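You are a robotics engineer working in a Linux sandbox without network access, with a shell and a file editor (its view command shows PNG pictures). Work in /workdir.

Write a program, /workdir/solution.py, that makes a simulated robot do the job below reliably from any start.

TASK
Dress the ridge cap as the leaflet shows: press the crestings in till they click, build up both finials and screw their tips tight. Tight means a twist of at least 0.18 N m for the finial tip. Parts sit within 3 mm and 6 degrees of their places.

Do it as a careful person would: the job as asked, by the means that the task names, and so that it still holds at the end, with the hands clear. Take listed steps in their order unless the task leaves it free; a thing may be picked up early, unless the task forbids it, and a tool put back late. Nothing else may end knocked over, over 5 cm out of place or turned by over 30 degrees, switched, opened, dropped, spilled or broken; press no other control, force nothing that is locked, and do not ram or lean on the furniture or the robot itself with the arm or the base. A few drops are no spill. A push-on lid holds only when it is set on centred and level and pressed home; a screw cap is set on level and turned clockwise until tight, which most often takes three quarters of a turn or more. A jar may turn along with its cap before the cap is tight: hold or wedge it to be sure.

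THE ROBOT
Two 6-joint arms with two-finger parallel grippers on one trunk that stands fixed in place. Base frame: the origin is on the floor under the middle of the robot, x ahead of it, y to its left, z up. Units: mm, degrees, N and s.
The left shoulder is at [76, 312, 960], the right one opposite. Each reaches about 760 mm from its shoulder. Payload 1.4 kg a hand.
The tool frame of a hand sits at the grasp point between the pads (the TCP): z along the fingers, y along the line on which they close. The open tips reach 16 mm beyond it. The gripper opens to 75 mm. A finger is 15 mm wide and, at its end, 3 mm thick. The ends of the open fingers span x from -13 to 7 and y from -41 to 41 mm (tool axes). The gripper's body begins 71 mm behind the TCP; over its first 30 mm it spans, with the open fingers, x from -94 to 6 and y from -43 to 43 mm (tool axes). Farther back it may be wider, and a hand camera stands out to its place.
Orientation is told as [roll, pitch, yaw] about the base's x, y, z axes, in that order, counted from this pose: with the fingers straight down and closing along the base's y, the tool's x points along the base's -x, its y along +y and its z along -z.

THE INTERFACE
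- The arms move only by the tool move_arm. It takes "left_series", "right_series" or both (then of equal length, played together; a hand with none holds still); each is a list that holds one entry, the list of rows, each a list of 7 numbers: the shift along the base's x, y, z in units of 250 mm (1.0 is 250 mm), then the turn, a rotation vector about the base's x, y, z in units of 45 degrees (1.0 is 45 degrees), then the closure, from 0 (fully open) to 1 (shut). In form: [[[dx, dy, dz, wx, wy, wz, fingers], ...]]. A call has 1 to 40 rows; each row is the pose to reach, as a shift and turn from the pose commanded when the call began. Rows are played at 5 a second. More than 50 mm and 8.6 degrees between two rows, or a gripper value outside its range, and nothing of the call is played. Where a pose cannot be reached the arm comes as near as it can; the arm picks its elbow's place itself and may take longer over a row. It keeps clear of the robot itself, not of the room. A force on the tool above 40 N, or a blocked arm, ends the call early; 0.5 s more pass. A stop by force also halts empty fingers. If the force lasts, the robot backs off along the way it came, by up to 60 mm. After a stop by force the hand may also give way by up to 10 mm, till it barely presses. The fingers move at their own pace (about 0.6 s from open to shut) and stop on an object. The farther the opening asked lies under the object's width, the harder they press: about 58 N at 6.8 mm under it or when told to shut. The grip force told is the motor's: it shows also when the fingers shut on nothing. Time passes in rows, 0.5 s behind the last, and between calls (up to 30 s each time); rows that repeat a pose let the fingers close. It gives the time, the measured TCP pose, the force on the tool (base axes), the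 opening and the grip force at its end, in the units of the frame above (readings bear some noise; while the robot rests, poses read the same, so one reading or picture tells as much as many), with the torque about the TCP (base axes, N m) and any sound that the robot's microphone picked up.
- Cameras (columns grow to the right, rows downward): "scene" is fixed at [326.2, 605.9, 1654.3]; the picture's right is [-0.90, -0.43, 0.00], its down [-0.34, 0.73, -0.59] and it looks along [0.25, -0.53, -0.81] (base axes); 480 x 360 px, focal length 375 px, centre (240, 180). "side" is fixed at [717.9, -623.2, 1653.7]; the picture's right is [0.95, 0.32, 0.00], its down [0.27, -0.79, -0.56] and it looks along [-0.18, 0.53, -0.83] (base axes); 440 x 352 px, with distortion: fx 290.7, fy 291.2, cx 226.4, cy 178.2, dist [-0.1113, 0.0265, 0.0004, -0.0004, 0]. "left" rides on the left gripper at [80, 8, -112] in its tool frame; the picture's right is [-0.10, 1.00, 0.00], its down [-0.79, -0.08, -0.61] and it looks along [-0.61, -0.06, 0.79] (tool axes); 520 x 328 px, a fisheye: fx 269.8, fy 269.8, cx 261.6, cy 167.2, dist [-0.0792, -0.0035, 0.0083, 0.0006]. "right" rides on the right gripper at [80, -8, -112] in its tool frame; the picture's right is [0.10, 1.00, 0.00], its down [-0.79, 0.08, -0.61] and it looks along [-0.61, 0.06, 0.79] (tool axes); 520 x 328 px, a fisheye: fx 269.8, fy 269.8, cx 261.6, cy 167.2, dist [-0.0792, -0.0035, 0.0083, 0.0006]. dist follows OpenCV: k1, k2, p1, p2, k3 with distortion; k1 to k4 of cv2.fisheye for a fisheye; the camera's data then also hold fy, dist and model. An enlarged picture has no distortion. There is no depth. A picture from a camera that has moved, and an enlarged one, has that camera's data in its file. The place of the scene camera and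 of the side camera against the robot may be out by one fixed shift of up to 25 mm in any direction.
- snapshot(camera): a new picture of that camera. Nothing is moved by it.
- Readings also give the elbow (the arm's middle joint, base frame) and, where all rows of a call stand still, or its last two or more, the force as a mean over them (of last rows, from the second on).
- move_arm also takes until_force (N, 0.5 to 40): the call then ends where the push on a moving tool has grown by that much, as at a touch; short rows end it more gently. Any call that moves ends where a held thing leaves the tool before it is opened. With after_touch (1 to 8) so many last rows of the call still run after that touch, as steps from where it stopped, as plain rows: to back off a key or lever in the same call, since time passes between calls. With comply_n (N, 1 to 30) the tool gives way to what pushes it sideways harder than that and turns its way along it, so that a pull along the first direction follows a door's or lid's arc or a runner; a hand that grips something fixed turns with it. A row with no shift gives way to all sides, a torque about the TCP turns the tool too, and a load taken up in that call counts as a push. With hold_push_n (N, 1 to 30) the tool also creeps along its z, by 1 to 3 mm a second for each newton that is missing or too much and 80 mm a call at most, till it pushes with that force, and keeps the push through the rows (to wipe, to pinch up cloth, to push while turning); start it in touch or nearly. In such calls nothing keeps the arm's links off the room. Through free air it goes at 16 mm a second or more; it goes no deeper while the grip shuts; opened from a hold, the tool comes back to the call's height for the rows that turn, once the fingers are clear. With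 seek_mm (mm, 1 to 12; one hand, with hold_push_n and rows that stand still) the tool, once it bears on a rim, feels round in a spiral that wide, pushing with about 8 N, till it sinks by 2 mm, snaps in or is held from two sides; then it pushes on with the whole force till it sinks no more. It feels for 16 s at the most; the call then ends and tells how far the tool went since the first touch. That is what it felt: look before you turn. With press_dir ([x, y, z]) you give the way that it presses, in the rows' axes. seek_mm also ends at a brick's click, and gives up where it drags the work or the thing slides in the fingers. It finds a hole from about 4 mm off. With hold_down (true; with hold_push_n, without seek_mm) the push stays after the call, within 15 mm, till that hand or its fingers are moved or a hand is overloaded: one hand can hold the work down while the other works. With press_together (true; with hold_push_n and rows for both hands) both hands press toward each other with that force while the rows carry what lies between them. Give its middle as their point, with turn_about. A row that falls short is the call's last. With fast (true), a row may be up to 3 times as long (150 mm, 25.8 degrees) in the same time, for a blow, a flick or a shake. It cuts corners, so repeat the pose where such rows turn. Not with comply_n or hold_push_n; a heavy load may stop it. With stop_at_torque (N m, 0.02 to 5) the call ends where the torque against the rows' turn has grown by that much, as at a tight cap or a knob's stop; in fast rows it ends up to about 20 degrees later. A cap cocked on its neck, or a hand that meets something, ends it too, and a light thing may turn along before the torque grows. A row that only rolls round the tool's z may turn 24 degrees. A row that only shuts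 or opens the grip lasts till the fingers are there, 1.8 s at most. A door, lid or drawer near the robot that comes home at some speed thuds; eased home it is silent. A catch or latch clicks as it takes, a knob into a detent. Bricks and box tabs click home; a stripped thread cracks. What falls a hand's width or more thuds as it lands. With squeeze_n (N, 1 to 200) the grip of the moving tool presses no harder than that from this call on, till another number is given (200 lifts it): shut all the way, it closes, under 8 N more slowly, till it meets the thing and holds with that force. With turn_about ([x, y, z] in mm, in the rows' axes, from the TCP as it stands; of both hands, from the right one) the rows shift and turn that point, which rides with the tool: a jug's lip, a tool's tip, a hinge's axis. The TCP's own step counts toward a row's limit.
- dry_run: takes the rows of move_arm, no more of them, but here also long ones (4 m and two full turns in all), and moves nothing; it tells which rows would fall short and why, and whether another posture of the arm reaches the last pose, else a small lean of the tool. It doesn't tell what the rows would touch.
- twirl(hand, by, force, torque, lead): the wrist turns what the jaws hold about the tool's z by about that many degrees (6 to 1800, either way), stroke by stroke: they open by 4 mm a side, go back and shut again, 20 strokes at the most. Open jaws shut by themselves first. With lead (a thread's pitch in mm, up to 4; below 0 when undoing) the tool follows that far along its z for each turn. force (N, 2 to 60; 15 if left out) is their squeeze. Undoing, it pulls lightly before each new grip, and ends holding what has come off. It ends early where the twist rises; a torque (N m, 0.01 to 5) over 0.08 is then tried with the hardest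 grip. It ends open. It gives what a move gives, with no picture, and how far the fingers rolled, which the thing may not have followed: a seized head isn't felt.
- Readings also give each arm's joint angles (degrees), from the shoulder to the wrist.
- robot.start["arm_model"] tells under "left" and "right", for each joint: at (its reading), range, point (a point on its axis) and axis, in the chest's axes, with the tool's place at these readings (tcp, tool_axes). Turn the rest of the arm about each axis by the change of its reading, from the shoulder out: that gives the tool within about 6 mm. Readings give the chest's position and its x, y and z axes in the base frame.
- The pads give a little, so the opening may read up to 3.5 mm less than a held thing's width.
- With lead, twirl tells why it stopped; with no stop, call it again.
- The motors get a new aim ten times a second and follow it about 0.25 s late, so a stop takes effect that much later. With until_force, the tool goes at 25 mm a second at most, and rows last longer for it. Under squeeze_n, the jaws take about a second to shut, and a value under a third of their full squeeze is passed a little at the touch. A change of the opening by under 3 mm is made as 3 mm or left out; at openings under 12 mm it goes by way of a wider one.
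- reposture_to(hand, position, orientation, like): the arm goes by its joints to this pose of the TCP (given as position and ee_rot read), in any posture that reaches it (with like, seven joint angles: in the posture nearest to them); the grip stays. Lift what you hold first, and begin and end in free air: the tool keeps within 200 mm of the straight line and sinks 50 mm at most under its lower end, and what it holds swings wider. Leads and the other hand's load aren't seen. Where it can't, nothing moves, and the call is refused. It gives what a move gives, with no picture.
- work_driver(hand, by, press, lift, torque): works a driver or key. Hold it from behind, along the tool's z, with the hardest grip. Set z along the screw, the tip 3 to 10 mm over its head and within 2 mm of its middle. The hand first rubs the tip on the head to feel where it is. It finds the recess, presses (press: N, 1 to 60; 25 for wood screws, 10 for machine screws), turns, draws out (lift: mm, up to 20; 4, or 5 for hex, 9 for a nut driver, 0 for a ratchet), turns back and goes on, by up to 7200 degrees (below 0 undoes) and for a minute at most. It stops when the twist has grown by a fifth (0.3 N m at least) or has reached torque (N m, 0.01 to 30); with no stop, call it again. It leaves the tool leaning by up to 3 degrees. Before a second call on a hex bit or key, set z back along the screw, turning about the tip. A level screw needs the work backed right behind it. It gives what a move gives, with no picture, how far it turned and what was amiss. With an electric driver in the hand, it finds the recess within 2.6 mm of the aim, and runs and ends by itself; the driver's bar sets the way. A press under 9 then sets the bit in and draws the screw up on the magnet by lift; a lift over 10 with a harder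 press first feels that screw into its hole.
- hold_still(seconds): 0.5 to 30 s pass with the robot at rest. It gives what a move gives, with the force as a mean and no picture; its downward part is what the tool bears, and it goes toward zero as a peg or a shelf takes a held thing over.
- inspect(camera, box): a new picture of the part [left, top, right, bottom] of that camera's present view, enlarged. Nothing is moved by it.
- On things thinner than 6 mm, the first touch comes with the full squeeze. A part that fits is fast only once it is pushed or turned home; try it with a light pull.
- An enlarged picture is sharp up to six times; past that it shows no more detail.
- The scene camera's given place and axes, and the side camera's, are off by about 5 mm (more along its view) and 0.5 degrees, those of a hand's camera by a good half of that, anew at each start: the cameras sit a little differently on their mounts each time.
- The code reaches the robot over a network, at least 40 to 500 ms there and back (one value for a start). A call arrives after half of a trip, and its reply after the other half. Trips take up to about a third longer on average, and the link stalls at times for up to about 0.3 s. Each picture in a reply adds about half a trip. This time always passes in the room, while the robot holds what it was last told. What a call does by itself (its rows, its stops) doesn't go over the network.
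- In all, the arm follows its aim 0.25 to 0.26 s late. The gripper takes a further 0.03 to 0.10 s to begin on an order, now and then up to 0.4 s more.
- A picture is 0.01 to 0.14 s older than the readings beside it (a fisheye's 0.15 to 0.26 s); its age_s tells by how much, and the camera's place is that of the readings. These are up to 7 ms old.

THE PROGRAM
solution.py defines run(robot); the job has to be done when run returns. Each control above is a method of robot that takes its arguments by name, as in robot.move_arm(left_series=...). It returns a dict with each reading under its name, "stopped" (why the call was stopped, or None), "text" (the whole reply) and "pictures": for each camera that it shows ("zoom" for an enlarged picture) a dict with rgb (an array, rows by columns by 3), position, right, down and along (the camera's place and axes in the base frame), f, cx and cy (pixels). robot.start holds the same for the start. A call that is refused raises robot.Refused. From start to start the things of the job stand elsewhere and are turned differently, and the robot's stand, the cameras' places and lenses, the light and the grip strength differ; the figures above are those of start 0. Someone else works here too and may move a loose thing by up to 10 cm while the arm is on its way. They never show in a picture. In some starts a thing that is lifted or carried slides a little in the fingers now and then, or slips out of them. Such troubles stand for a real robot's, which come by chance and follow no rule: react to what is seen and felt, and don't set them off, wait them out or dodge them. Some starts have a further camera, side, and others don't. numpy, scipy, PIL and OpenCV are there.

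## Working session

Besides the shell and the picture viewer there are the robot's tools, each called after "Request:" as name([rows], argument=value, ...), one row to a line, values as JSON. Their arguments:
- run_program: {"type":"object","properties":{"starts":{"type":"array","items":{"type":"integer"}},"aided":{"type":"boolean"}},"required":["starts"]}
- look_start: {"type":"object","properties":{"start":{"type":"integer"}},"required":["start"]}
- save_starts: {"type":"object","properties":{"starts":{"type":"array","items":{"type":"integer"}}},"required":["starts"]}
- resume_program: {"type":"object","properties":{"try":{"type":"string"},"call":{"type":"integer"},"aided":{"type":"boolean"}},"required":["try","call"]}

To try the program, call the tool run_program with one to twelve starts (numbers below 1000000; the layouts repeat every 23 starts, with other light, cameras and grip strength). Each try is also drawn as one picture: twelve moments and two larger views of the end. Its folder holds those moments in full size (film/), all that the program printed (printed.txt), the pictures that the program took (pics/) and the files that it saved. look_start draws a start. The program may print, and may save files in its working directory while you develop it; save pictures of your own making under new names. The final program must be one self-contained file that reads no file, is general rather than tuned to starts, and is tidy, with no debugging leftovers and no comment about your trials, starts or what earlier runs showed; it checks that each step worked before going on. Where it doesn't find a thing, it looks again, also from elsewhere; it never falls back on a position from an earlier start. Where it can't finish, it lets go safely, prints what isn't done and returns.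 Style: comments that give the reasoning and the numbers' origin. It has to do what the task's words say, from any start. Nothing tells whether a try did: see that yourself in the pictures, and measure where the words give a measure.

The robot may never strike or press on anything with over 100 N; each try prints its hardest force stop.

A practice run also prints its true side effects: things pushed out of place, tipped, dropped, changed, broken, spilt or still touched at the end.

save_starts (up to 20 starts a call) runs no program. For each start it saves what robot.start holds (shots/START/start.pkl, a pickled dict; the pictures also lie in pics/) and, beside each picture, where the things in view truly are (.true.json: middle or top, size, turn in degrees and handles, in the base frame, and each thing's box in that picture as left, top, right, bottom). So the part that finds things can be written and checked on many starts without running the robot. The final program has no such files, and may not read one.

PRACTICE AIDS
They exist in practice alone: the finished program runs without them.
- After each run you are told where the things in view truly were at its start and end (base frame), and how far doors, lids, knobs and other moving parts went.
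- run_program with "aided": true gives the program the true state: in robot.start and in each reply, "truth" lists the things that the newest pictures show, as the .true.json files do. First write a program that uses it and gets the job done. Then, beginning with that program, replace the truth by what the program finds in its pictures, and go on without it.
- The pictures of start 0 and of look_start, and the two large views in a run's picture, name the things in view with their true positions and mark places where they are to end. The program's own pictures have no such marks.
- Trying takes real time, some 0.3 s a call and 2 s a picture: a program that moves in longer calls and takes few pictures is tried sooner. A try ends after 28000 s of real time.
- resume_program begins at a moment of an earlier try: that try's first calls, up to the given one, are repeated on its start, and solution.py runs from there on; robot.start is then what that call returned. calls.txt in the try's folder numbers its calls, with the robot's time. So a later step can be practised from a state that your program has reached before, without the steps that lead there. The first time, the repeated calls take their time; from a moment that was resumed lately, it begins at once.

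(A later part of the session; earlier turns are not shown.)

```bash
cd /workdir && ls && wc -l src/*.py && cat build.sh && cat tools/hooks.py
```

```text
E
L
__pycache__
build.sh
pics
runs
shots
solution.py
src
start0
tools
v
    9 src/00_head.py
  173 src/10_geometry.py
  110 src/20_shapes.py
  137 src/30_pictures.py
   77 src/40_belief.py
  273 src/50_arm.py
  182 src/60_eyes.py
   80 src/65_room.py
  246 src/70_survey.py
  169 src/75_plans.py
  353 src/80_skills.py
   13 src/90_job.py
 1822 total
#!/bin/sh
# usage: build.sh [dev files...]
cd /workdir
if [ $# -gt 0 ]; then (echo "import os; os.environ['OMP_NUM_THREADS']=os.environ['OPENBLAS_NUM_THREADS']='1'"; cat src/*.py tools/hooks.py "$@") > solution.py; else cat src/*.py > solution.py; fi
python3 -m py_compile solution.py

# ---- development hooks
import pickle, time, os, traceback, copy
np.set_printoptions(precision=2, suppress=True, linewidth=200)
DEV = dict(n=0, t0=time.time(), truth=[], looks=[], moves=[], t=0)
_lf = open('log.txt', 'w')
def log(*a):
    print('[%d %.0fs]' % (DEV['n'], time.time() - DEV['t0']), *a, file=_lf, flush=True)
class Proxy:
    def __init__(s, r): s._r = r; s.start = r.start; s.Refused = r.Refused; DEV['truth0'] = r.start.get('truth')
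    def __getattr__(s, name):
        f = getattr(s._r, name)
        def g(**k):
            r = f(**k); DEV['n'] += 1
            if r.get('truth'): DEV['truth'] = r['truth']
            for p in r.get('pictures', {}).values(): p['n'] = DEV['n']
            if name not in ('snapshot', 'inspect'):
                extra = {a: b for a, b in r.items() if not a.startswith(('left_', 'right_', 'chest', 'left joints', 'right joints')) and a not in ('t', 'text', 'stopped', 'pictures', 'truth', 'stops so far')}
                if extra: log('EXTRA', extra)
            return r
        return g
_vi = View.__init__
def _v(self, p): _vi(self, p); self.n = p.get('n', 0); self.pic = {k: v for k, v in p.items() if k != 'rgb'}
View.__init__ = _v
def nm(t): return t.kind if isinstance(t, Thing) else 'f%d' % t
def overlay(look, view, targets, tag=''):
    im = view.rgb[..., ::-1].copy(); k = 2 if view.fisheye is not None else 1
    im = cv2.resize(im, None, fx=k, fy=k, interpolation=cv2.INTER_CUBIC)
    for v, t, o, _ in look.outlines([view], targets, look.belief.mean):
        off, st = view.edge_offsets(o.at, o.normals, o.sign, 3)
        for p, a, b in zip(o.at, off, st):
            cv2.circle(im, tuple(np.round(((p + .5) * k - .5) * 8).astype(int)), 8, (0, 200, 0) if abs(a) < 1.5 and b > 1 else (0, 0, 255), -1, cv2.LINE_AA, 3)
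    cv2.imwrite('o%04d%s.jpg' % (view.n, tag), im)
_acc = Look.accept
def _a(self, views, targets, mean, *a, **k):
    arm = self.arm
    rec = dict(arm=arm.name, q=arm.q, way=arm.way, width=arm.width, mean0=self.belief.mean.copy(), mean1=mean.copy(), views=[(v.n, v.pic) for v in views],
               things=[(t.kind, t.slot, t.guess if not t.fitted_to else t.fitted_to.at() @ t.guess, t.holder and t.holder.name, t in targets) for t in self.things], told_mount=arm.told_mount, sig0=np.sqrt(np.diag(self.belief.cov)))
    before = arm.tool(); r = _acc(self, views, targets, mean, *a, **k); after = arm.tool()
    rec.update(mean=self.belief.mean.copy(), tool=after, quality={nm(t): self.quality[t] for t in targets}); DEV['looks'].append(rec)
    log('  fit', arm.name[0], [v.n for v in views], 'd', after[:3, 3] - before[:3, 3], turn_of(after @ inverse(before)),
        ' '.join('%s:%.2f/%d' % (nm(t), self.quality[t], self.seen[t]) for t in targets if self.seen[t]))
    for v in views: overlay(self, v, targets)
    return r
Look.accept = _a
def truth_of(t, truth=None):
    T = t.at() if t.holder is None else t.holder.tool() @ t.at(); best = None
    for d in truth or DEV['truth']:
        if t.kind in d['name'].replace('cresting', ''):
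            lo, hi = t.shape.corners.min(0), t.shape.corners.max(0)
            if t.kind in CRESTINGS: lo[2] = -TENON
            e = apply(T, (lo + hi) / 2) - d['centre']
            if best is None or np.linalg.norm(e) < np.linalg.norm(best[0]): best = e, d
    return best
def report(b, truth=None):
    for t in b.things:
        T = t.at(); r = truth_of(t, truth)
        log('   ', t.kind, T[:3, 3], 'yaw %.1f' % heading(T[:3, 0]), '' if r is None or np.linalg.norm(r[0]) > 60 else ('err', r[0], r[1]['yaw']))
    for a in b.arms:
        m = b.belief.mean; log(a.name, 'off', m[a.offset], 'sag', m[a.sag], 'play', m[a.play], 'base', m[a.base], 'mount', m[a.mount], 'lead', a.lead, a.droop)
def dump(b=None):
    pickle.dump(DEV['looks'], open('looks.pkl', 'wb'))
def save(b, tag):
    rs = [a.robot for a in b.arms]; rp = [a.reply for a in b.arms]
    for a in b.arms: a.robot = None; a.reply = {k: v for k, v in a.reply.items() if k != 'pictures'}
    d = dict(belief=(b.belief.mean, b.belief.cov), emptied=b.emptied, n=DEV['n'],
             arms=[{k: v for k, v in vars(a).items() if k not in ('belief', 'robot', 'held', 'other')} for a in b.arms],
             things=[(t.slot[0], {k: v for k, v in vars(t).items() if k not in ('belief', 'holder', 'fitted_to')}, t.holder and t.holder.name or (t.fitted_to and 'ridge')) for t in b.things])
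    pickle.dump(d, open('ck_%s.pkl' % tag, 'wb')); log('CHECKPOINT', tag, DEV['n'])
    for a, r, p in zip(b.arms, rs, rp): a.robot, a.reply = r, p
def restore(robot, d, start):
    keep = robot.start; robot.start = start; b = Fitter(robot); robot.start = keep
    b.belief.mean, b.belief.cov = d['belief']; b.emptied = d['emptied']; DEV['n'] = d['n']
    for a, v in zip(b.arms, d['arms']): vars(a).update(v)
    pool = {t.slot[0]: t for t in [b.ridge] + b.spare}
    for s, v, h in d['things']:
        t = pool.pop(s); vars(t).update(v); b.things.append(t)
        if h == 'ridge': t.fitted_to = b.ridge
        for a in b.arms:
            if a.name == h: t.holder, a.held = a, t
    b.spare = list(pool.values())
    return b
def resume(robot, run, tag):
    d = pickle.load(open('/workdir/runs/%s/ck_%s.pkl' % (run, tag), 'rb'))
    st = pickle.load(open('/workdir/runs/%s/start.pkl' % run, 'rb')); pickle.dump(st, open('start.pkl', 'wb')); return restore(Proxy(robot), d, st)
def begin(robot):
    pickle.dump(dict(robot.start), open('start.pkl', 'wb')); return Bench(Proxy(robot))
def begin(robot):
    pickle.dump(dict(robot.start), open('start.pkl', 'wb')); return Fitter(Proxy(robot))
_set = Arm.settle
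def _s(self, goal, point, tol, *a, **k):
    n = DEV['n']; m0 = self.off_by(goal, point, np.ones(6))[0]; r = _set(self, goal, point, tol, *a, **k)
    log('  settle', m0, '->', self.off_by(goal, point, np.ones(6))[0], 'tries', DEV['n'] - n, 'J3 %.0f' % self.q[2]); return r
Arm.settle = _s
def state(a, goal=None, tag=''):
    T = a.tool(); s = ''
    if a.held and goal is not None:
        E = inverse(goal) @ T @ a.held.at(); s = 'part %s %s' % (E[:3, 3], turn_of(E))
    log(tag, 'tool', T[:3, 3], s, 'F', a.reply[a.name + '_contact_force'], 'w', a.width, a.squeeze, 'lag', a.aim - a.q)
def trace(cls, name, after=None, before=None):
    f = getattr(cls, name)
    def g(self, *a, **k):
        if before: before(self, *a, **k)
        r = f(self, *a, **k)
        if after: after(self, r, *a, **k)
        return r
    setattr(cls, name, g)
def tru(t):
    r = truth_of(t)
    return '' if r is None or np.linalg.norm(r[0]) > 40 else 'TRUE %s yaw %s tilt %s z %s err %s' % (r[1]['centre'], r[1]['yaw'], r[1].get('tilt'), r[1].get('foot_top_z'), r[0])
def pstate(b, arm, place, tag):
    E = inverse(b.ridge.at() @ place) @ arm.held.in_room()
    log(tag, arm.held.kind, 'off', E[:3, 3], turn_of(E), 'F', arm.reply[arm.name + '_contact_force'], 'w', arm.width, 'J3 %.0f' % arm.q[2], tru(arm.held))
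trace(Fitter, 'take', lambda b, r, p, *a: log('TAKEN', p.part.kind, 'w', p.arm.width, 'in-hand off', (p.put @ p.part.at())[:3, 3], turn_of(p.put @ p.part.at()), tru(p.part)),
      lambda b, p, *a: log('PLAN', p.part.kind, p.arm.name, '%.2f' % p.cost, 'lean %.1f' % angle_between(p.take[:3, 2], -UP), p.part.at()[:3, 3], 'bearing %.0f' % heading((p.part.at() @ p.take)[:3, 2])))
trace(Fitter, 'set_down', lambda b, r, arm: log('SETDOWN', [(t.kind, t.at()[:2, 3].round(), tru(t)) for t in b.loose() if np.linalg.norm(t.at()[:2, 3] - arm.tool()[:2, 3]) < 75]))
trace(Fitter, 'line_up', lambda b, r, arm, place, *a, **k: pstate(b, arm, place, 'LINED'))
for _n in ('enter', 'press', 'lower'): trace(Fitter, _n, lambda b, r, arm, place, _n=_n: pstate(b, arm, place, _n.upper()))
def _fitted(b, r, kind, end, *a, **k):
    t = [t for t in b.things if t.kind == kind and t.fitted_to and np.sign(t.guess[0, 3]) == end][0]
    log('FITTED', kind, end, b.belief.mean[t.slot], 'proof %.2f' % DEV['proof'].get(t, -1), tru(t)); save(b, '%s%d' % (kind, end))
trace(Fitter, 'fit', _fitted)
trace(Fitter, 'recover', None, lambda b, *a: save(b, 'trouble%d' % DEV['n']))
trace(Bench, 'survey', lambda b, r: (log('SURVEYED missing', b.missing()), save(b, 'survey')))
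trace(Bench, 'identify', lambda b, r, look, px: log('  ident', r and (r.kind, r.at()[:3, 3].round(), '%.2f' % look.quality[r]), look.on_level(px, 25).round()))
trace(Arm, 'sync', lambda a, r: log('  sync', a.name, a.aim_known))
_pr = print
def print(*a, **k):
    _pr(*a, **k)
    if 'file' not in k: log('TROUBLE' if 'again' in str(a[0]) else 'PRINT', *a)

_snd = Arm.send
def _sn(self, aims, closures, **o):
    q0, a0 = self.q.copy(), self.aim.copy(); r = _snd(self, aims, closures, **o)
    import sys; f = sys._getframe(1); L = f.f_locals
    DEV['moves'].append(dict(n=DEV['n'], arm=self.name, by=f.f_code.co_name, q0=q0, a0=a0, aims=np.array(aims), q=self.q.copy(), done=r, held=self.held and self.held.kind, free=L.get('free'), path=np.array(L['path']) if 'path' in L else None,
        tq=self.weight_torques(self.q), unit=self.yield_under(UP, self.q), F=self.reply[self.name + '_contact_force'], M=self.reply[self.name + '_ft_torque'], t=self.reply['t'], w=self.width, tool=self.tool()))
    return r
Arm.send = _sn
def dump(b=None):
    pickle.dump(DEV['looks'], open('looks.pkl', 'wb')); pickle.dump(DEV['moves'], open('moves.pkl', 'wb'))
# ---- truth watch: a thing is new if nothing of its name has been seen within 4 mm of there
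SEEN = {}
def watch(truth):
    held = [a.held.kind for a in DEV['b'].arms if a.held] if DEV.get('b') else []
    for d in truth:
        c = np.array(d['centre']); L = SEEN.setdefault(d['name'], [])
        if not L or min(np.linalg.norm(c - e) for e in L) > 4:
            if DEV['n'] > 80 and not any(h in d['name'].replace('cresting', '') for h in held): log('MOVED', d['name'], c, 'yaw', d['yaw'], 'tilt', d.get('tilt'))
            L.append(c)
_pg = Proxy.__getattr__
def _g(s, name):
    f = _pg(s, name)
    def g(**k):
        r = f(**k)
        if r.get('truth'): watch(r['truth'])
        return r
    return g
Proxy.__getattr__ = _g
_bi = Bench.__init__
def _b(self, robot): _bi(self, robot); DEV['b'] = self; watch(robot.start.get('truth') or [])
Bench.__init__ = _b
_lk = Bench.look
def _l(self, arm, *spots):
    H = arm.held and arm.held.at(); r = _lk(self, arm, *spots); DEV['proof'] = r.proof
    import sys; f = sys._getframe(1)
    if f.f_code.co_name == 'sight': log('  sight', f.f_locals['part'].kind, '%.2f' % r.proof[f.f_locals['part']])
    if arm.held:
        E = inverse(H) @ arm.held.at()
        if np.linalg.norm(E[:3, 3]) > 1.5 or np.linalg.norm(turn_of(E)) > 2.5 or r.proof[arm.held] < .4: log('INHAND', arm.held.kind, E[:3, 3], turn_of(E), 'q %.2f' % r.proof[arm.held], 'w', arm.width, tru(arm.held))
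    if f.f_code.co_name == 'measure': log('  tip h %.1f' % self.off_place(f.f_locals['tip'], f.f_locals['place'])[2], 'ridge', self.ridge.at()[:3, 3], tru(f.f_locals['tip']))
    return r
Bench.look = _l
trace(Fitter, 'tighten', lambda b, r, arm, arc: log('TIGHTEN', r, arm.twist, len(arc)))
trace(Fitter, 'screw', lambda b, r, arm, tip, place: log('SCREWED h %.1f' % (inverse(b.ridge.at() @ place) @ tip.at())[2, 3], tru(tip)))
def fitted(b, kind, end): return any(t.kind == kind and t.fitted_to and np.sign(t.guess[0, 3]) == end for t in b.things)
def go_on(b, kinds=CRESTINGS + FINIAL):
    for kind in kinds:
        for end in (1, -1):
            if not fitted(b, kind, end): b.fill(kind, end)
def few_strokes(n):
    global STROKES; STROKES = n; f = Fitter.screw
    def g(*a):
        try: f(*a)
        except Trouble as e:
            if 'tight' not in str(e): raise
    Fitter.screw = g
_run = run
def run(robot):
    try: pickle.dump(dict(robot.start), open('start.pkl', 'wb')); _run(Proxy(robot))
    except Exception: log(traceback.format_exc())
    finally: dump()
trace(Fitter, 'rake', lambda b, r, t, p, *a: log('RAKED', p.part.at()[:3, 3], heading(p.part.at()[:3, 0]), tru(p.part)), lambda b, t, p, *a: (log('RAKE', p.cost, p.part.at()[:3, 3], heading(p.part.at()[:3, 0])), save(b, 'rake%d' % DEV['n'])))
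```

```bash
cd /workdir && cat src/00_head.py src/10_geometry.py src/20_shapes.py
```

```text
"""Dresses the ridge cap as its leaflet shows."""

from collections import namedtuple
from itertools import combinations, product, takewhile

import cv2
import numpy as np
from scipy.spatial import ConvexHull
from scipy.spatial.transform import Rotation

# ---------------------------------------------------------------- geometry

UP = np.array([0.0, 0.0, 1.0])


def unit(v):
    v = np.asarray(v, float)
    return v / (np.linalg.norm(v, axis=-1, keepdims=True) + 1e-12)


def turn(degrees):
    """The rotation matrix of a rotation vector given in degrees."""
    return cv2.Rodrigues(np.radians(np.asarray(degrees, float)))[0]


def turn_of(R):
    """The rotation vector, in degrees, of a rotation matrix."""
    return Rotation.from_matrix(R[:3, :3]).as_rotvec(degrees=True)


def pose(place=(0, 0, 0), R=np.eye(3)):
    T = np.eye(4)
    T[:3, :3], T[:3, 3] = R, place
    return T


def inverse(T):
    return pose(-T[:3, :3].T @ T[:3, 3], T[:3, :3].T)


def apply(T, points):
    return np.asarray(points, float) @ T[:3, :3].T + T[:3, 3]


def standing(x, y, z, yaw=0.0):
    return pose((x, y, z), turn((0, 0, yaw)))


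def raised(T, height):
    return pose((0, 0, height)) @ T


def nudge(six):
    """A small motion (three shifts in mm, three turns in degrees) as a pose."""
    return pose(six[:3], turn(six[3:]))


def twist_rates(T):
    """Turns a small motion of the frame T into one about the origin, in the outer axes."""
    R = T[:3, :3]
    return np.block([[R, np.radians(np.cross(T[:3, 3], R.T)).T], [np.zeros((3, 3)), R]])


def between(A, B, share):
    """The pose that lies that share of the straight way from A to B."""
    return pose(A[:3, 3] + share * (B[:3, 3] - A[:3, 3]),
                turn(share * turn_of(B @ inverse(A))) @ A[:3, :3])


def wrap(angle, period=360.0):
    return (angle + period / 2) % period - period / 2


def heading(v):
    return np.degrees(np.arctan2(v[1], v[0]))


def upright(T):
    return standing(*T[:3, 3], heading(T[:3, 0]))


def angle_between(a, b):
    return np.degrees(np.arccos(np.clip(unit(a) @ unit(b), -1, 1)))


def hand_axes(lean, bearing):
    """Tool axes with the fingers leaning out from straight down toward a bearing."""
    return turn((0, 0, bearing)) @ turn((0, -lean, 0)) @ np.diag([-1.0, 1.0, -1.0])


# A piece is a closed mesh: (corners, triangles).

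def loft(rings):
    """Joins rings of equally many corners, counter-clockwise and from the bottom up."""
    rings = np.array(rings, float)
    m, n = rings.shape[:2]
    this = np.arange(m * n).reshape(m, n)
    next_ = np.roll(this, -1, 1)
    triangles = [np.stack([this[:-1], next_[:-1], next_[1:]], -1).reshape(-1, 3),
                 np.stack([this[:-1], next_[1:], this[1:]], -1).reshape(-1, 3),
                 np.c_[np.full(n, m * n), next_[0], this[0]],
                 np.c_[np.full(n, m * n + 1), this[-1], next_[-1]]]
    corners = np.vstack([rings.reshape(-1, 3), rings[0].mean(0), rings[-1].mean(0)])
    return corners, np.vstack(triangles)


def lathe(profile, sides=32):
    """A turned piece from its (radius, height) profile."""
    a = np.arange(sides) * 2 * np.pi / sides
    return loft([np.c_[r * np.cos(a), r * np.sin(a), np.full(sides, z)] for r, z in profile])


def plate(outline, thickness):
    """A flat piece in the x-z plane from its counter-clockwise outline."""
    return loft([[(x, y, z) for x, z in outline] for y in (thickness / 2, -thickness / 2)])


def block(*levels):
    """A piece from rectangles (x from, x to, y from, y to, z), from the bottom up."""
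    return loft([[(x0, y0, z), (x1, y0, z), (x1, y1, z), (x0, y1, z)]
                 for x0, x1, y0, y1, z in levels])


def band(left, right, thickness):
    """A flat strip in the x-z plane between its left and its right border."""
    half = thickness / 2
    return loft([[(a, -half, b), (c, -half, d), (c, half, d), (a, half, b)]
                 for (a, b), (c, d) in zip(left, right)])


def hoop(x, z, inner, outer, thickness, sides=24):
    """A flat ring in the x-z plane."""
    half = thickness / 2
    corners, triangles = lathe([(inner, -half), (outer, -half), (outer, half), (inner, half),
                                (inner, -half)], sides)
    corners = corners[:4 * sides]
    return (np.c_[corners[:, 0] + x, -corners[:, 2], corners[:, 1] + z],
            triangles[:-2 * sides] % (4 * sides))


def moved(piece, T):
    return apply(T, piece[0]), piece[1]


class Shape:
    """Pieces joined into one mesh that knows its edges.

    tone, for all pieces or for each, is 1 for one that is mostly brighter than what lies behind
    it, -1 for a dark one and 0 for a grey one.
    """

    def __init__(self, pieces, tone=1):
        first = np.cumsum([0] + [len(corners) for corners, _ in pieces])
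        self.corners = np.vstack([corners for corners, _ in pieces])
        self.triangles = np.vstack([tri + k for (_, tri), k in zip(pieces, first)])
        t = self.corners[self.triangles]
        self.normals = unit(np.cross(t[:, 1] - t[:, 0], t[:, 2] - t[:, 0]))
        sides = np.stack([self.triangles, np.roll(self.triangles, -1, 1)], -1).reshape(-1, 2)
        sides = np.sort(sides, 1)
        order = np.lexsort(sides.T)
        self.edges = sides[order[::2]]
        self.faces_at = (order // 3).reshape(-1, 2)
        self.tone = np.repeat(np.broadcast_to(tone, len(pieces)), np.diff(first))[self.edges[:, 0]]
        # Flatter folds than this give no step in the shading that could be measured.
        self.creased = self.normals[self.faces_at].prod(1).sum(1) < np.cos(np.radians(28))
        self.middle = (self.corners.min(0) + self.corners.max(0)) / 2
        self.radius = np.linalg.norm(self.corners - self.middle, axis=1).max()

    def cloud(self, spacing=4.0):
        """Points all over the surface, about that far apart."""
        points = []
        for a, b, c in self.corners[self.triangles]:
            n = 1 + int(max(np.linalg.norm([a - b, b - c, c - a], axis=1)) / spacing)
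            i, j = np.tril_indices(n + 1)
            points.append(a + np.outer(i, b - a) / n + np.outer(j, c - b) / n)
        points = np.vstack(points)
        return points[np.unique(points // spacing, axis=0, return_index=True)[1]]

    def facing(self, T):
        """Which triangles face a camera in whose frame the shape stands at T."""
        to_eye = inverse(T)[:3, 3] - self.corners[self.triangles[:, 0]]
        return (to_eye * self.normals).sum(1) > 0

# ---------------------------------------------------------------- the kit and the hand
# Lengths in mm, measured from enlarged pictures. A part's origin is the middle of the face that
# it stands on.

TABLE = 740.0        # only a first guess: each arm's height over the table is measured
RACK_TOP = 20.0      # heights over the table ...
RIDGE_TOP = 49.3
PLATE_TOP = 7.0      # ... of the plate that carries the rods
ROD_TOP = 177.6
ROD_X = 177.8        # along the ridge from its middle
SLOT_PITCH = 50.0
THREAD = 7.0         # how far over its seat a tip rests on the end of its rod
PITCH = 1.25         # of that thread
TENON = 14.0         # how far a cresting reaches below its foot

HEIGHT = dict(hood=54, washer=8, pedestal=36, globe=44, collar=12, tip=79, lily=80, clover=62,
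              ring=43)
CRESTINGS = ("lily", "clover", "ring")                                 # from the middle outward
FINIAL = ("hood", "washer", "pedestal", "globe", "collar", "tip")      # from the bottom up


def on_work_area(points, margin=0):
    """Whether points lie over the part of the mat that the arms can reach."""
    return (np.abs(points[..., :2] - (675, 0)) < np.array([275, 680]) - margin).all(-1)


def bored(profile, mouth=7.1):
    """A turned part with the countersunk mouth of its bore on top."""
    top = profile[-1][1]
    return lathe(profile + [(mouth, top), (4.5, top - mouth + 4.4), (4.5, top - mouth + 2)])


def hood_pieces():
    """Half a cone with a straight flat end; +x points to the round side."""
    def level(r, z):
        round_side = [(r * np.cos(a), r * np.sin(a), z) for a in np.radians(np.linspace(-90, 90, 17))]
        return round_side + [(-25.1, r, z), (-25.1, -r, z)]
    return [loft([level(54.9, 0), level(54.9, 5.4), level(15.6, 40.7)]),
            bored([(16.8, 39.7), (16.8, 54)], 4.8)]


def cresting_pieces(kind):
    def mirrored(half):
        return plate(half + [(-x, z) for x, z in half[::-1]], 5.7)
    pieces = [block((-24, 24, -7, 7, 0), (-24, 24, -7, 7, 6.5))]
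    if kind == "ring":
        return pieces + [hoop(0, 24.2, 11.5, 18.5, 5.0)]
    pieces += [mirrored([(12, 6), (4.7, 14.2)]), mirrored([(4.7, 13), (4.7, 30)])]
    if kind == "clover":
        return pieces + [hoop(x, z, 4.9, 11, 5.7) for x, z in ((12, 33.2), (-12, 33.2), (0, 51.2))]
    curl = band([(3.5, 33), (9.5, 46.3), (15.5, 49), (21.5, 46), (23.3, 39.2), (20.8, 33.5)],
                [(8, 33), (12.7, 41.5), (15.2, 43), (16.7, 42.5), (17.8, 38.7), (16.3, 35)], 5.0)
    return pieces + [block((-11, 11, -3.7, 3.7, 27.4), (-11, 11, -3.7, 3.7, 32.8)),
                     mirrored([(3.1, 32.3), (9.1, 44.6), (10.9, 54.9), (8.9, 65.8), (3.1, 80)]),
                     curl, moved(curl, standing(0, 0, 0, 180))]


def ridge_pieces():
    """The ridge cap along x, with its base plate, its two rods and the mouths of its slots."""
    half_round = [(178 + 53.8 * np.cos(a), 53.8 * np.sin(a))
                  for a in np.radians(np.linspace(-90, 90, 17))]
    base = half_round + [(-x, -y) for x, y in half_round]
    pieces = [loft([[(x, y, z) for x, y in base] for z in (0, PLATE_TOP)]),
              block(*[(-151.8, 151.8, -w, w, z) for w, z in ((55.1, 7), (55.1, 13.6), (17.9, RIDGE_TOP))])]
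    rod = lathe([(3.7, 6), (3.7, 166.7), (3.3, 166.9), (3.3, 174.3), (1.9, ROD_TOP)], 16)
    pieces += [moved(rod, standing(x, 0, 0)) for x in (-ROD_X, ROD_X)]
    for x in (np.arange(6) - 2.5) * SLOT_PITCH:
        pieces.append(block(*[(x - 15.3, x + 15.3, -4.3, 4.3, RIDGE_TOP + z) for z in (-1, 0.01)]))
    return pieces


PIECES = {kind: cresting_pieces(kind) for kind in CRESTINGS}
PIECES.update(
    hood=hood_pieces(),
    washer=[bored([(16.2, 0), (17.1, 0.9), (17.1, 7.1), (16.2, 8)])],
    pedestal=[bored([(24.1, 0), (24.1, 9), (15.8, 15), (12.1, 19.1), (10.5, 29.1), (13.2, 31.8), (13.7, 36)])],
    globe=[bored([(24.1 * np.cos(a), 22 + 24.1 * np.sin(a))
                  for a in np.linspace(-1, 1, 15) * np.arcsin(22 / 24.1)])],
    collar=[bored([(14.2, 0), (17.1, 2.6), (17.1, 8.7), (14.2, 12)])],
    tip=[lathe([(14.1, 0), (14.1, 14.9), (8.6, 19.9), (11.9, 30.4), (3.6, 70.2), (4.7, 73.2), (4.7, 76.9),
                (3.4, 79)])])
SHAPES = {kind: Shape(pieces, tone=-1 if kind == "washer" else 1) for kind, pieces in PIECES.items()}
SHAPES["ridge"] = Shape(ridge_pieces(), tone=[0, 1, 0, 0] + 6 * [-1])

# In the hand a cresting also shows its tenon, and the fingers' shade can make any part look dark.
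TENON_PIECE = block((-12.5, 12.5, -2.5, 2.5, -TENON), (-15, 15, -3.9, 3.9, -10), (-15, 15, -3.9, 3.9, 1))
LIFTED = {kind: Shape(pieces + [TENON_PIECE] * (kind in CRESTINGS), tone=0) for kind, pieces in PIECES.items()}

# A finger's cross-sections in the tool's frame, from its root to its end:
# z, x of the upper and the lower edge, y of the pad, y of the back at the lower and the upper edge.
FINGER = np.array([(-66, -84.0, 5.2, 2.7, 28.6, 16), (-47, -50.5, 6.8, 2.2, 22.1, 11),
                   (-28, -39.1, 6.9, 1.2, 14.0, 7), (-12, -29.1, 6.6, 0.9, 7.6, 5),
                   (1, -17.4, 6.4, 0.1, 5.4, 3.5), (8, -11.2, 6.6, 0.1, 4.1, 3),
                   (15.5, -4.5, 6.3, 0.1, 2.9, 2)])


def finger_shape(side, margin=0.0):
    rings = np.array([[(upper - margin, pad - margin, z), (lower + margin, pad - margin, z),
                       (lower + margin, back + margin, z), (upper - margin, thin + margin, z)]
                      for z, upper, lower, pad, back, thin in FINGER])
    rings[-1, :, 2] += margin
    return Shape([loft(rings if side > 0 else rings[:, ::-1] * (1, -1, 1))], tone=-1)


PAD = np.array([1.0, 0.0, 9.0])      # the middle of the fingertips' pads, in the tool's frame
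FINGERS = {side: finger_shape(side) for side in (1, -1)}
# As screens the fingers are taken a little larger, so that their edges aren't taken for a part's.
FINGER_SCREENS = {side: finger_shape(side, 0.8) for side in (1, -1)}
PALM = Shape([block((-94, 8, -62, 62, -101), (-94, 8, -62, 62, -62))])
```

```bash
cd /workdir && cat src/30_pictures.py src/40_belief.py
```

```text
# ---------------------------------------------------------------- pictures

class View:
    """One picture with its lens, and the edges in it."""

    def __init__(self, picture):
        self.rgb = picture["rgb"]
        self.size = np.array(self.rgb.shape[1::-1])
        U, _, V = np.linalg.svd(np.column_stack([picture[k] for k in ("right", "down", "along")]))
        self.told_pose = pose(picture["position"], U @ V)
        self.focal = np.array([picture["f"], picture.get("fy", picture["f"])])
        self.centre = np.array([picture["cx"], picture["cy"]]) - 0.5
        self.fisheye = None
        if picture.get("model") == "fisheye":
            self.fisheye = np.r_[picture["dist"][::-1], 1.0]
        # The root evens out the contrast of edges in light and in shade.
        self.image = cv2.GaussianBlur(np.sqrt(self.rgb.astype(np.float32) * 255), (0, 0), 0.8)
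        self._edge_maps = {}

    def pixels(self, points):
        """Where points of the camera's frame show in the picture."""
        across, depth = points[..., :2], points[..., 2:]
        if self.fisheye is None:
            return across / np.maximum(depth, 1e-3) * self.focal + self.centre
        r = np.linalg.norm(across, axis=-1, keepdims=True) + 1e-9
        angle = np.arctan2(r, depth)
        bent = angle * np.polyval(self.fisheye, np.minimum(angle, 1.4) ** 2)
        return across * bent / r * self.focal + self.centre

    def rays(self, pixels):
        """The directions, in the camera's frame, in which pixels of the fisheye look."""
        m = (np.asarray(pixels, float) - self.centre) / self.focal
        angle = bent = np.linalg.norm(m, axis=-1, keepdims=True)
        for _ in range(8):
            angle = bent / np.polyval(self.fisheye, np.minimum(angle, 1.4) ** 2)
        return np.concatenate([unit(m) * np.sin(angle), np.cos(angle)], -1)

    def shows(self, points, margin=3):
        at = self.pixels(points)
        # The fisheye's picture turns black some 60 degrees off its axis.
        return ((at > margin) & (at < self.size - 1 - margin)).all(-1) & (unit(points)[..., 2] > 0.5)

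    def edge_offsets(self, at, normals, sign, reach):
        """How far along its normal each point has its likeliest edge, and that edge's strength.

        sign is 1 where the picture should get darker along the normal, -1 brighter, 0 either.
        """
        steps = np.arange(-reach - 2, reach + 2.1)
        along = normals[:, ::-1] * (-1, 1)
        profile = 0
        for aside in (-2, 0, 2):
            P = ((at + aside * along)[:, None] + steps[:, None] * normals[:, None]).astype(np.float32)
            profile += cv2.remap(self.image, P[..., 0], P[..., 1], cv2.INTER_LINEAR,
                                 borderMode=cv2.BORDER_REPLICATE) / 3
        slope = (profile[:, 2:] - profile[:, :-2]) / 2
        strength = np.sqrt((slope ** 2).mean(2))
        before, here, after = strength[:, :-2], strength[:, 1:-1], strength[:, 2:]
        steps = steps[2:-2]
        peak = np.where((here >= before) & (here > after), here, 0)
        merit = peak / (peak + 2.5) * np.exp(-0.5 * (steps / (0.7 * reach)) ** 2)
        merit *= np.where(slope[:, 1:-1, 2] * sign[:, None] > 0, 0.5, 1)
        best = np.arange(len(at)), merit.argmax(1)
        curve = np.minimum(before[best] - 2 * here[best] + after[best], -1e-6)
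        offset = steps[best[1]] + np.clip(0.5 * (before[best] - after[best]) / curve, -0.5, 0.5)
        return offset, peak[best]

    def edge_maps(self, shrink):
        """How much of an edge there is near each pixel of the picture shrunk by that factor.

        Maps 0 to 15 are for the ways in which it may get brighter, 16 to 23 for edges of either
        sign. The mean over all ways is taken off, so that clutter earns nothing.
        """
        if shrink not in self._edge_maps:
            small = cv2.resize(self.image, None, fx=1 / shrink, fy=1 / shrink,
                               interpolation=cv2.INTER_AREA).min(2)
            gx, gy = cv2.Sobel(small, cv2.CV_32F, 1, 0) / 8, cv2.Sobel(small, cv2.CV_32F, 0, 1) / 8
            size = np.hypot(gx, gy) + 1e-3
            maps = []
            for a in np.arange(16, dtype=np.float32) * np.float32(np.pi / 8):
                m = size / (size + 4) * np.maximum((gx * np.cos(a) + gy * np.sin(a)) / size, 0) ** 6
                maps.append(cv2.GaussianBlur(cv2.dilate(m, np.ones((3, 3))), (0, 0), 1))
            maps = np.array(maps)
            opposite = np.roll(maps, 8, 0)
            maps = np.concatenate([np.maximum(maps, 0.5 * opposite),
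                                   0.7 * np.maximum(maps, opposite)[:8]]) - maps.mean(0)
            maps[:, [0, -1]] = maps[:, :, [0, -1]] = 0
            self._edge_maps[shrink] = maps
        return self._edge_maps[shrink]


def hidden(points, solids):
    """Which points of the camera's frame lie behind any of the solids (shape, pose)."""
    result = np.zeros(len(points), bool)
    distance = np.linalg.norm(points, axis=1)
    rays = points / distance[:, None]
    for shape, T in solids:
        middle = apply(T, shape.middle)
        near = np.nonzero(~result & (np.linalg.norm(np.cross(rays, middle), axis=1) < shape.radius))[0]
        if len(near):
            t = apply(T, shape.corners)[shape.triangles[shape.facing(T)]]
            walls = np.cross(t, np.roll(t, -1, 1))
            a, b, c = (rays[near] @ walls[:, k].T for k in range(3))
            i, j = np.nonzero((a <= 0) & (b <= 0) & (c <= 0))
            depth = (walls[j, 0] * t[j, 2]).sum(1) / (a[i, j] + b[i, j] + c[i, j] - 1e-12)
            result[near[i[(depth > 0) & (depth < distance[near[i]] - 0.6)]]] = True
    return result


Contour = namedtuple("Contour", "own points at normals rim sign")


def contour(view, shape, T, others=(), most=300):
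    """Points on the outline and the creases of a shape, as far as the view should show them.

    They come in the shape's own frame, in the camera's and in pixels, with outward normals.
    """
    front = shape.facing(T)[shape.faces_at]
    rim = front[:, 0] != front[:, 1]
    edges = np.nonzero(rim | (shape.creased & front[:, 0]))[0]
    A, B = (apply(T, shape.corners[shape.edges[edges, k]]) for k in (0, 1))
    length = np.linalg.norm(unit(A) - unit(B), axis=1) * view.focal[0]
    ends = np.cumsum(length)
    stations = np.arange(2, ends[-1], 4.0)
    i = np.searchsorted(ends, stations)
    points = B[i] + (A - B)[i] * ((ends[i] - stations) / length[i])[:, None]
    keep = np.nonzero(view.shows(points))[0]
    keep = keep[::1 + len(keep) // (2 * most)]
    keep = keep[~hidden(points[keep], [*others, (shape, T)])]
    i, points = i[keep], points[keep]
    at = view.pixels(points)
    normals = unit(view.pixels(points + 0.01 * unit(B - A)[i]) - at)[:, ::-1] * (1, -1)
    outward = shape.normals[shape.faces_at[edges[i]]].sum(1) @ T[:3, :3].T
    flip = (normals * (view.pixels(points + 0.01 * outward) - at)).sum(1) < 0
    normals[flip] *= -1
    return Contour(apply(inverse(T), points), points, at, normals, rim[edges[i]],
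                   (rim * shape.tone)[edges[i]])

# ---------------------------------------------------------------- what is believed

class Belief:
    """One Gaussian over all that is known only roughly: the arms' errors and the things' poses.

    Every picture ties the arm that took it to the things in it, so each sharpens the other.
    """

    def __init__(self):
        self.mean, self.cov = np.zeros(0), np.zeros((0, 0))

    def add(self, sigma, mean=0.0):
        slot = np.arange(len(sigma)) + len(self.mean)
        self.mean, self.cov = np.pad(self.mean, (0, len(slot))), np.pad(self.cov, (0, len(slot)))
        self.reset(slot, sigma, mean)
        return slot

    def reset(self, slot, sigma, mean=0.0):
        self.mean[slot] = mean
        self.cov[slot], self.cov[:, slot] = 0, 0
        self.loosen(slot, sigma)

    def loosen(self, slot, sigma):
        self.cov[slot, slot] += np.square(sigma)

    def fade(self, slot, sigma, kept):
        """Lets errors that wander within sigma keep only that share of their value."""
        self.mean[slot] *= kept
        self.cov[slot] *= np.reshape(kept, (-1, 1))
        self.cov[:, slot] *= kept
        self.loosen(slot, sigma * np.sqrt(1 - np.square(kept)))


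class Thing:
    """A part or the ridge. Its pose is kept in the room's frame, or in that of the hand that holds
    it, or in that of the ridge once it is fitted to it."""

    def __init__(self, belief):
        self.belief, self.slot = belief, belief.add(np.ones(6))
        self.kind, self.guess, self.holder, self.fitted_to = None, np.eye(4), None, None
        self.credit = 0.0        # the share of its outline that the last lookout to show it proved

    @property
    def shape(self):
        return (LIFTED if self.holder else SHAPES)[self.kind]

    @property
    def loose(self):
        return not self.holder and not self.fitted_to and self.kind != "ridge"

    def put(self, T, shift, rise, tilt, yaw, holder=None, fitted_to=None):
        """Starts afresh from that pose, with these doubts (mm and degrees)."""
        self.guess, self.holder, self.fitted_to = T, holder, fitted_to
        self.belief.reset(self.slot, self.doubts(shift, rise, tilt, yaw))

    def doubts(self, shift, rise, tilt, yaw):
        turned = self.kind in FINIAL[1:]
        return np.array([shift, shift, rise, tilt, tilt, 0.01 if turned else yaw])

    def may_slide(self, shift, swing):
        """Allows for a slide between the pads and a swing about them; the jaws prevent the rest."""
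        rates = twist_rates(inverse(self.guess) @ pose(PAD))
        rates *= (shift, 0.1 * shift, shift, 0.3 * swing, swing, 0.3 * swing)
        self.belief.cov[np.ix_(self.slot, self.slot)] += rates @ rates.T

    def at(self, mean=None):
        """The pose in the room or, while it is held, in the hand."""
        T = self.guess @ nudge((self.belief.mean if mean is None else mean)[self.slot])
        return self.fitted_to.at(mean) @ T if self.fitted_to else T

    def in_room(self):
        return self.holder.tool() @ self.at() if self.holder else self.at()

    def spot(self, margin=12):
        """Its middle in the room, and how far round that a picture of it should reach."""
        return apply(self.in_room(), self.shape.middle), self.shape.radius + margin
```

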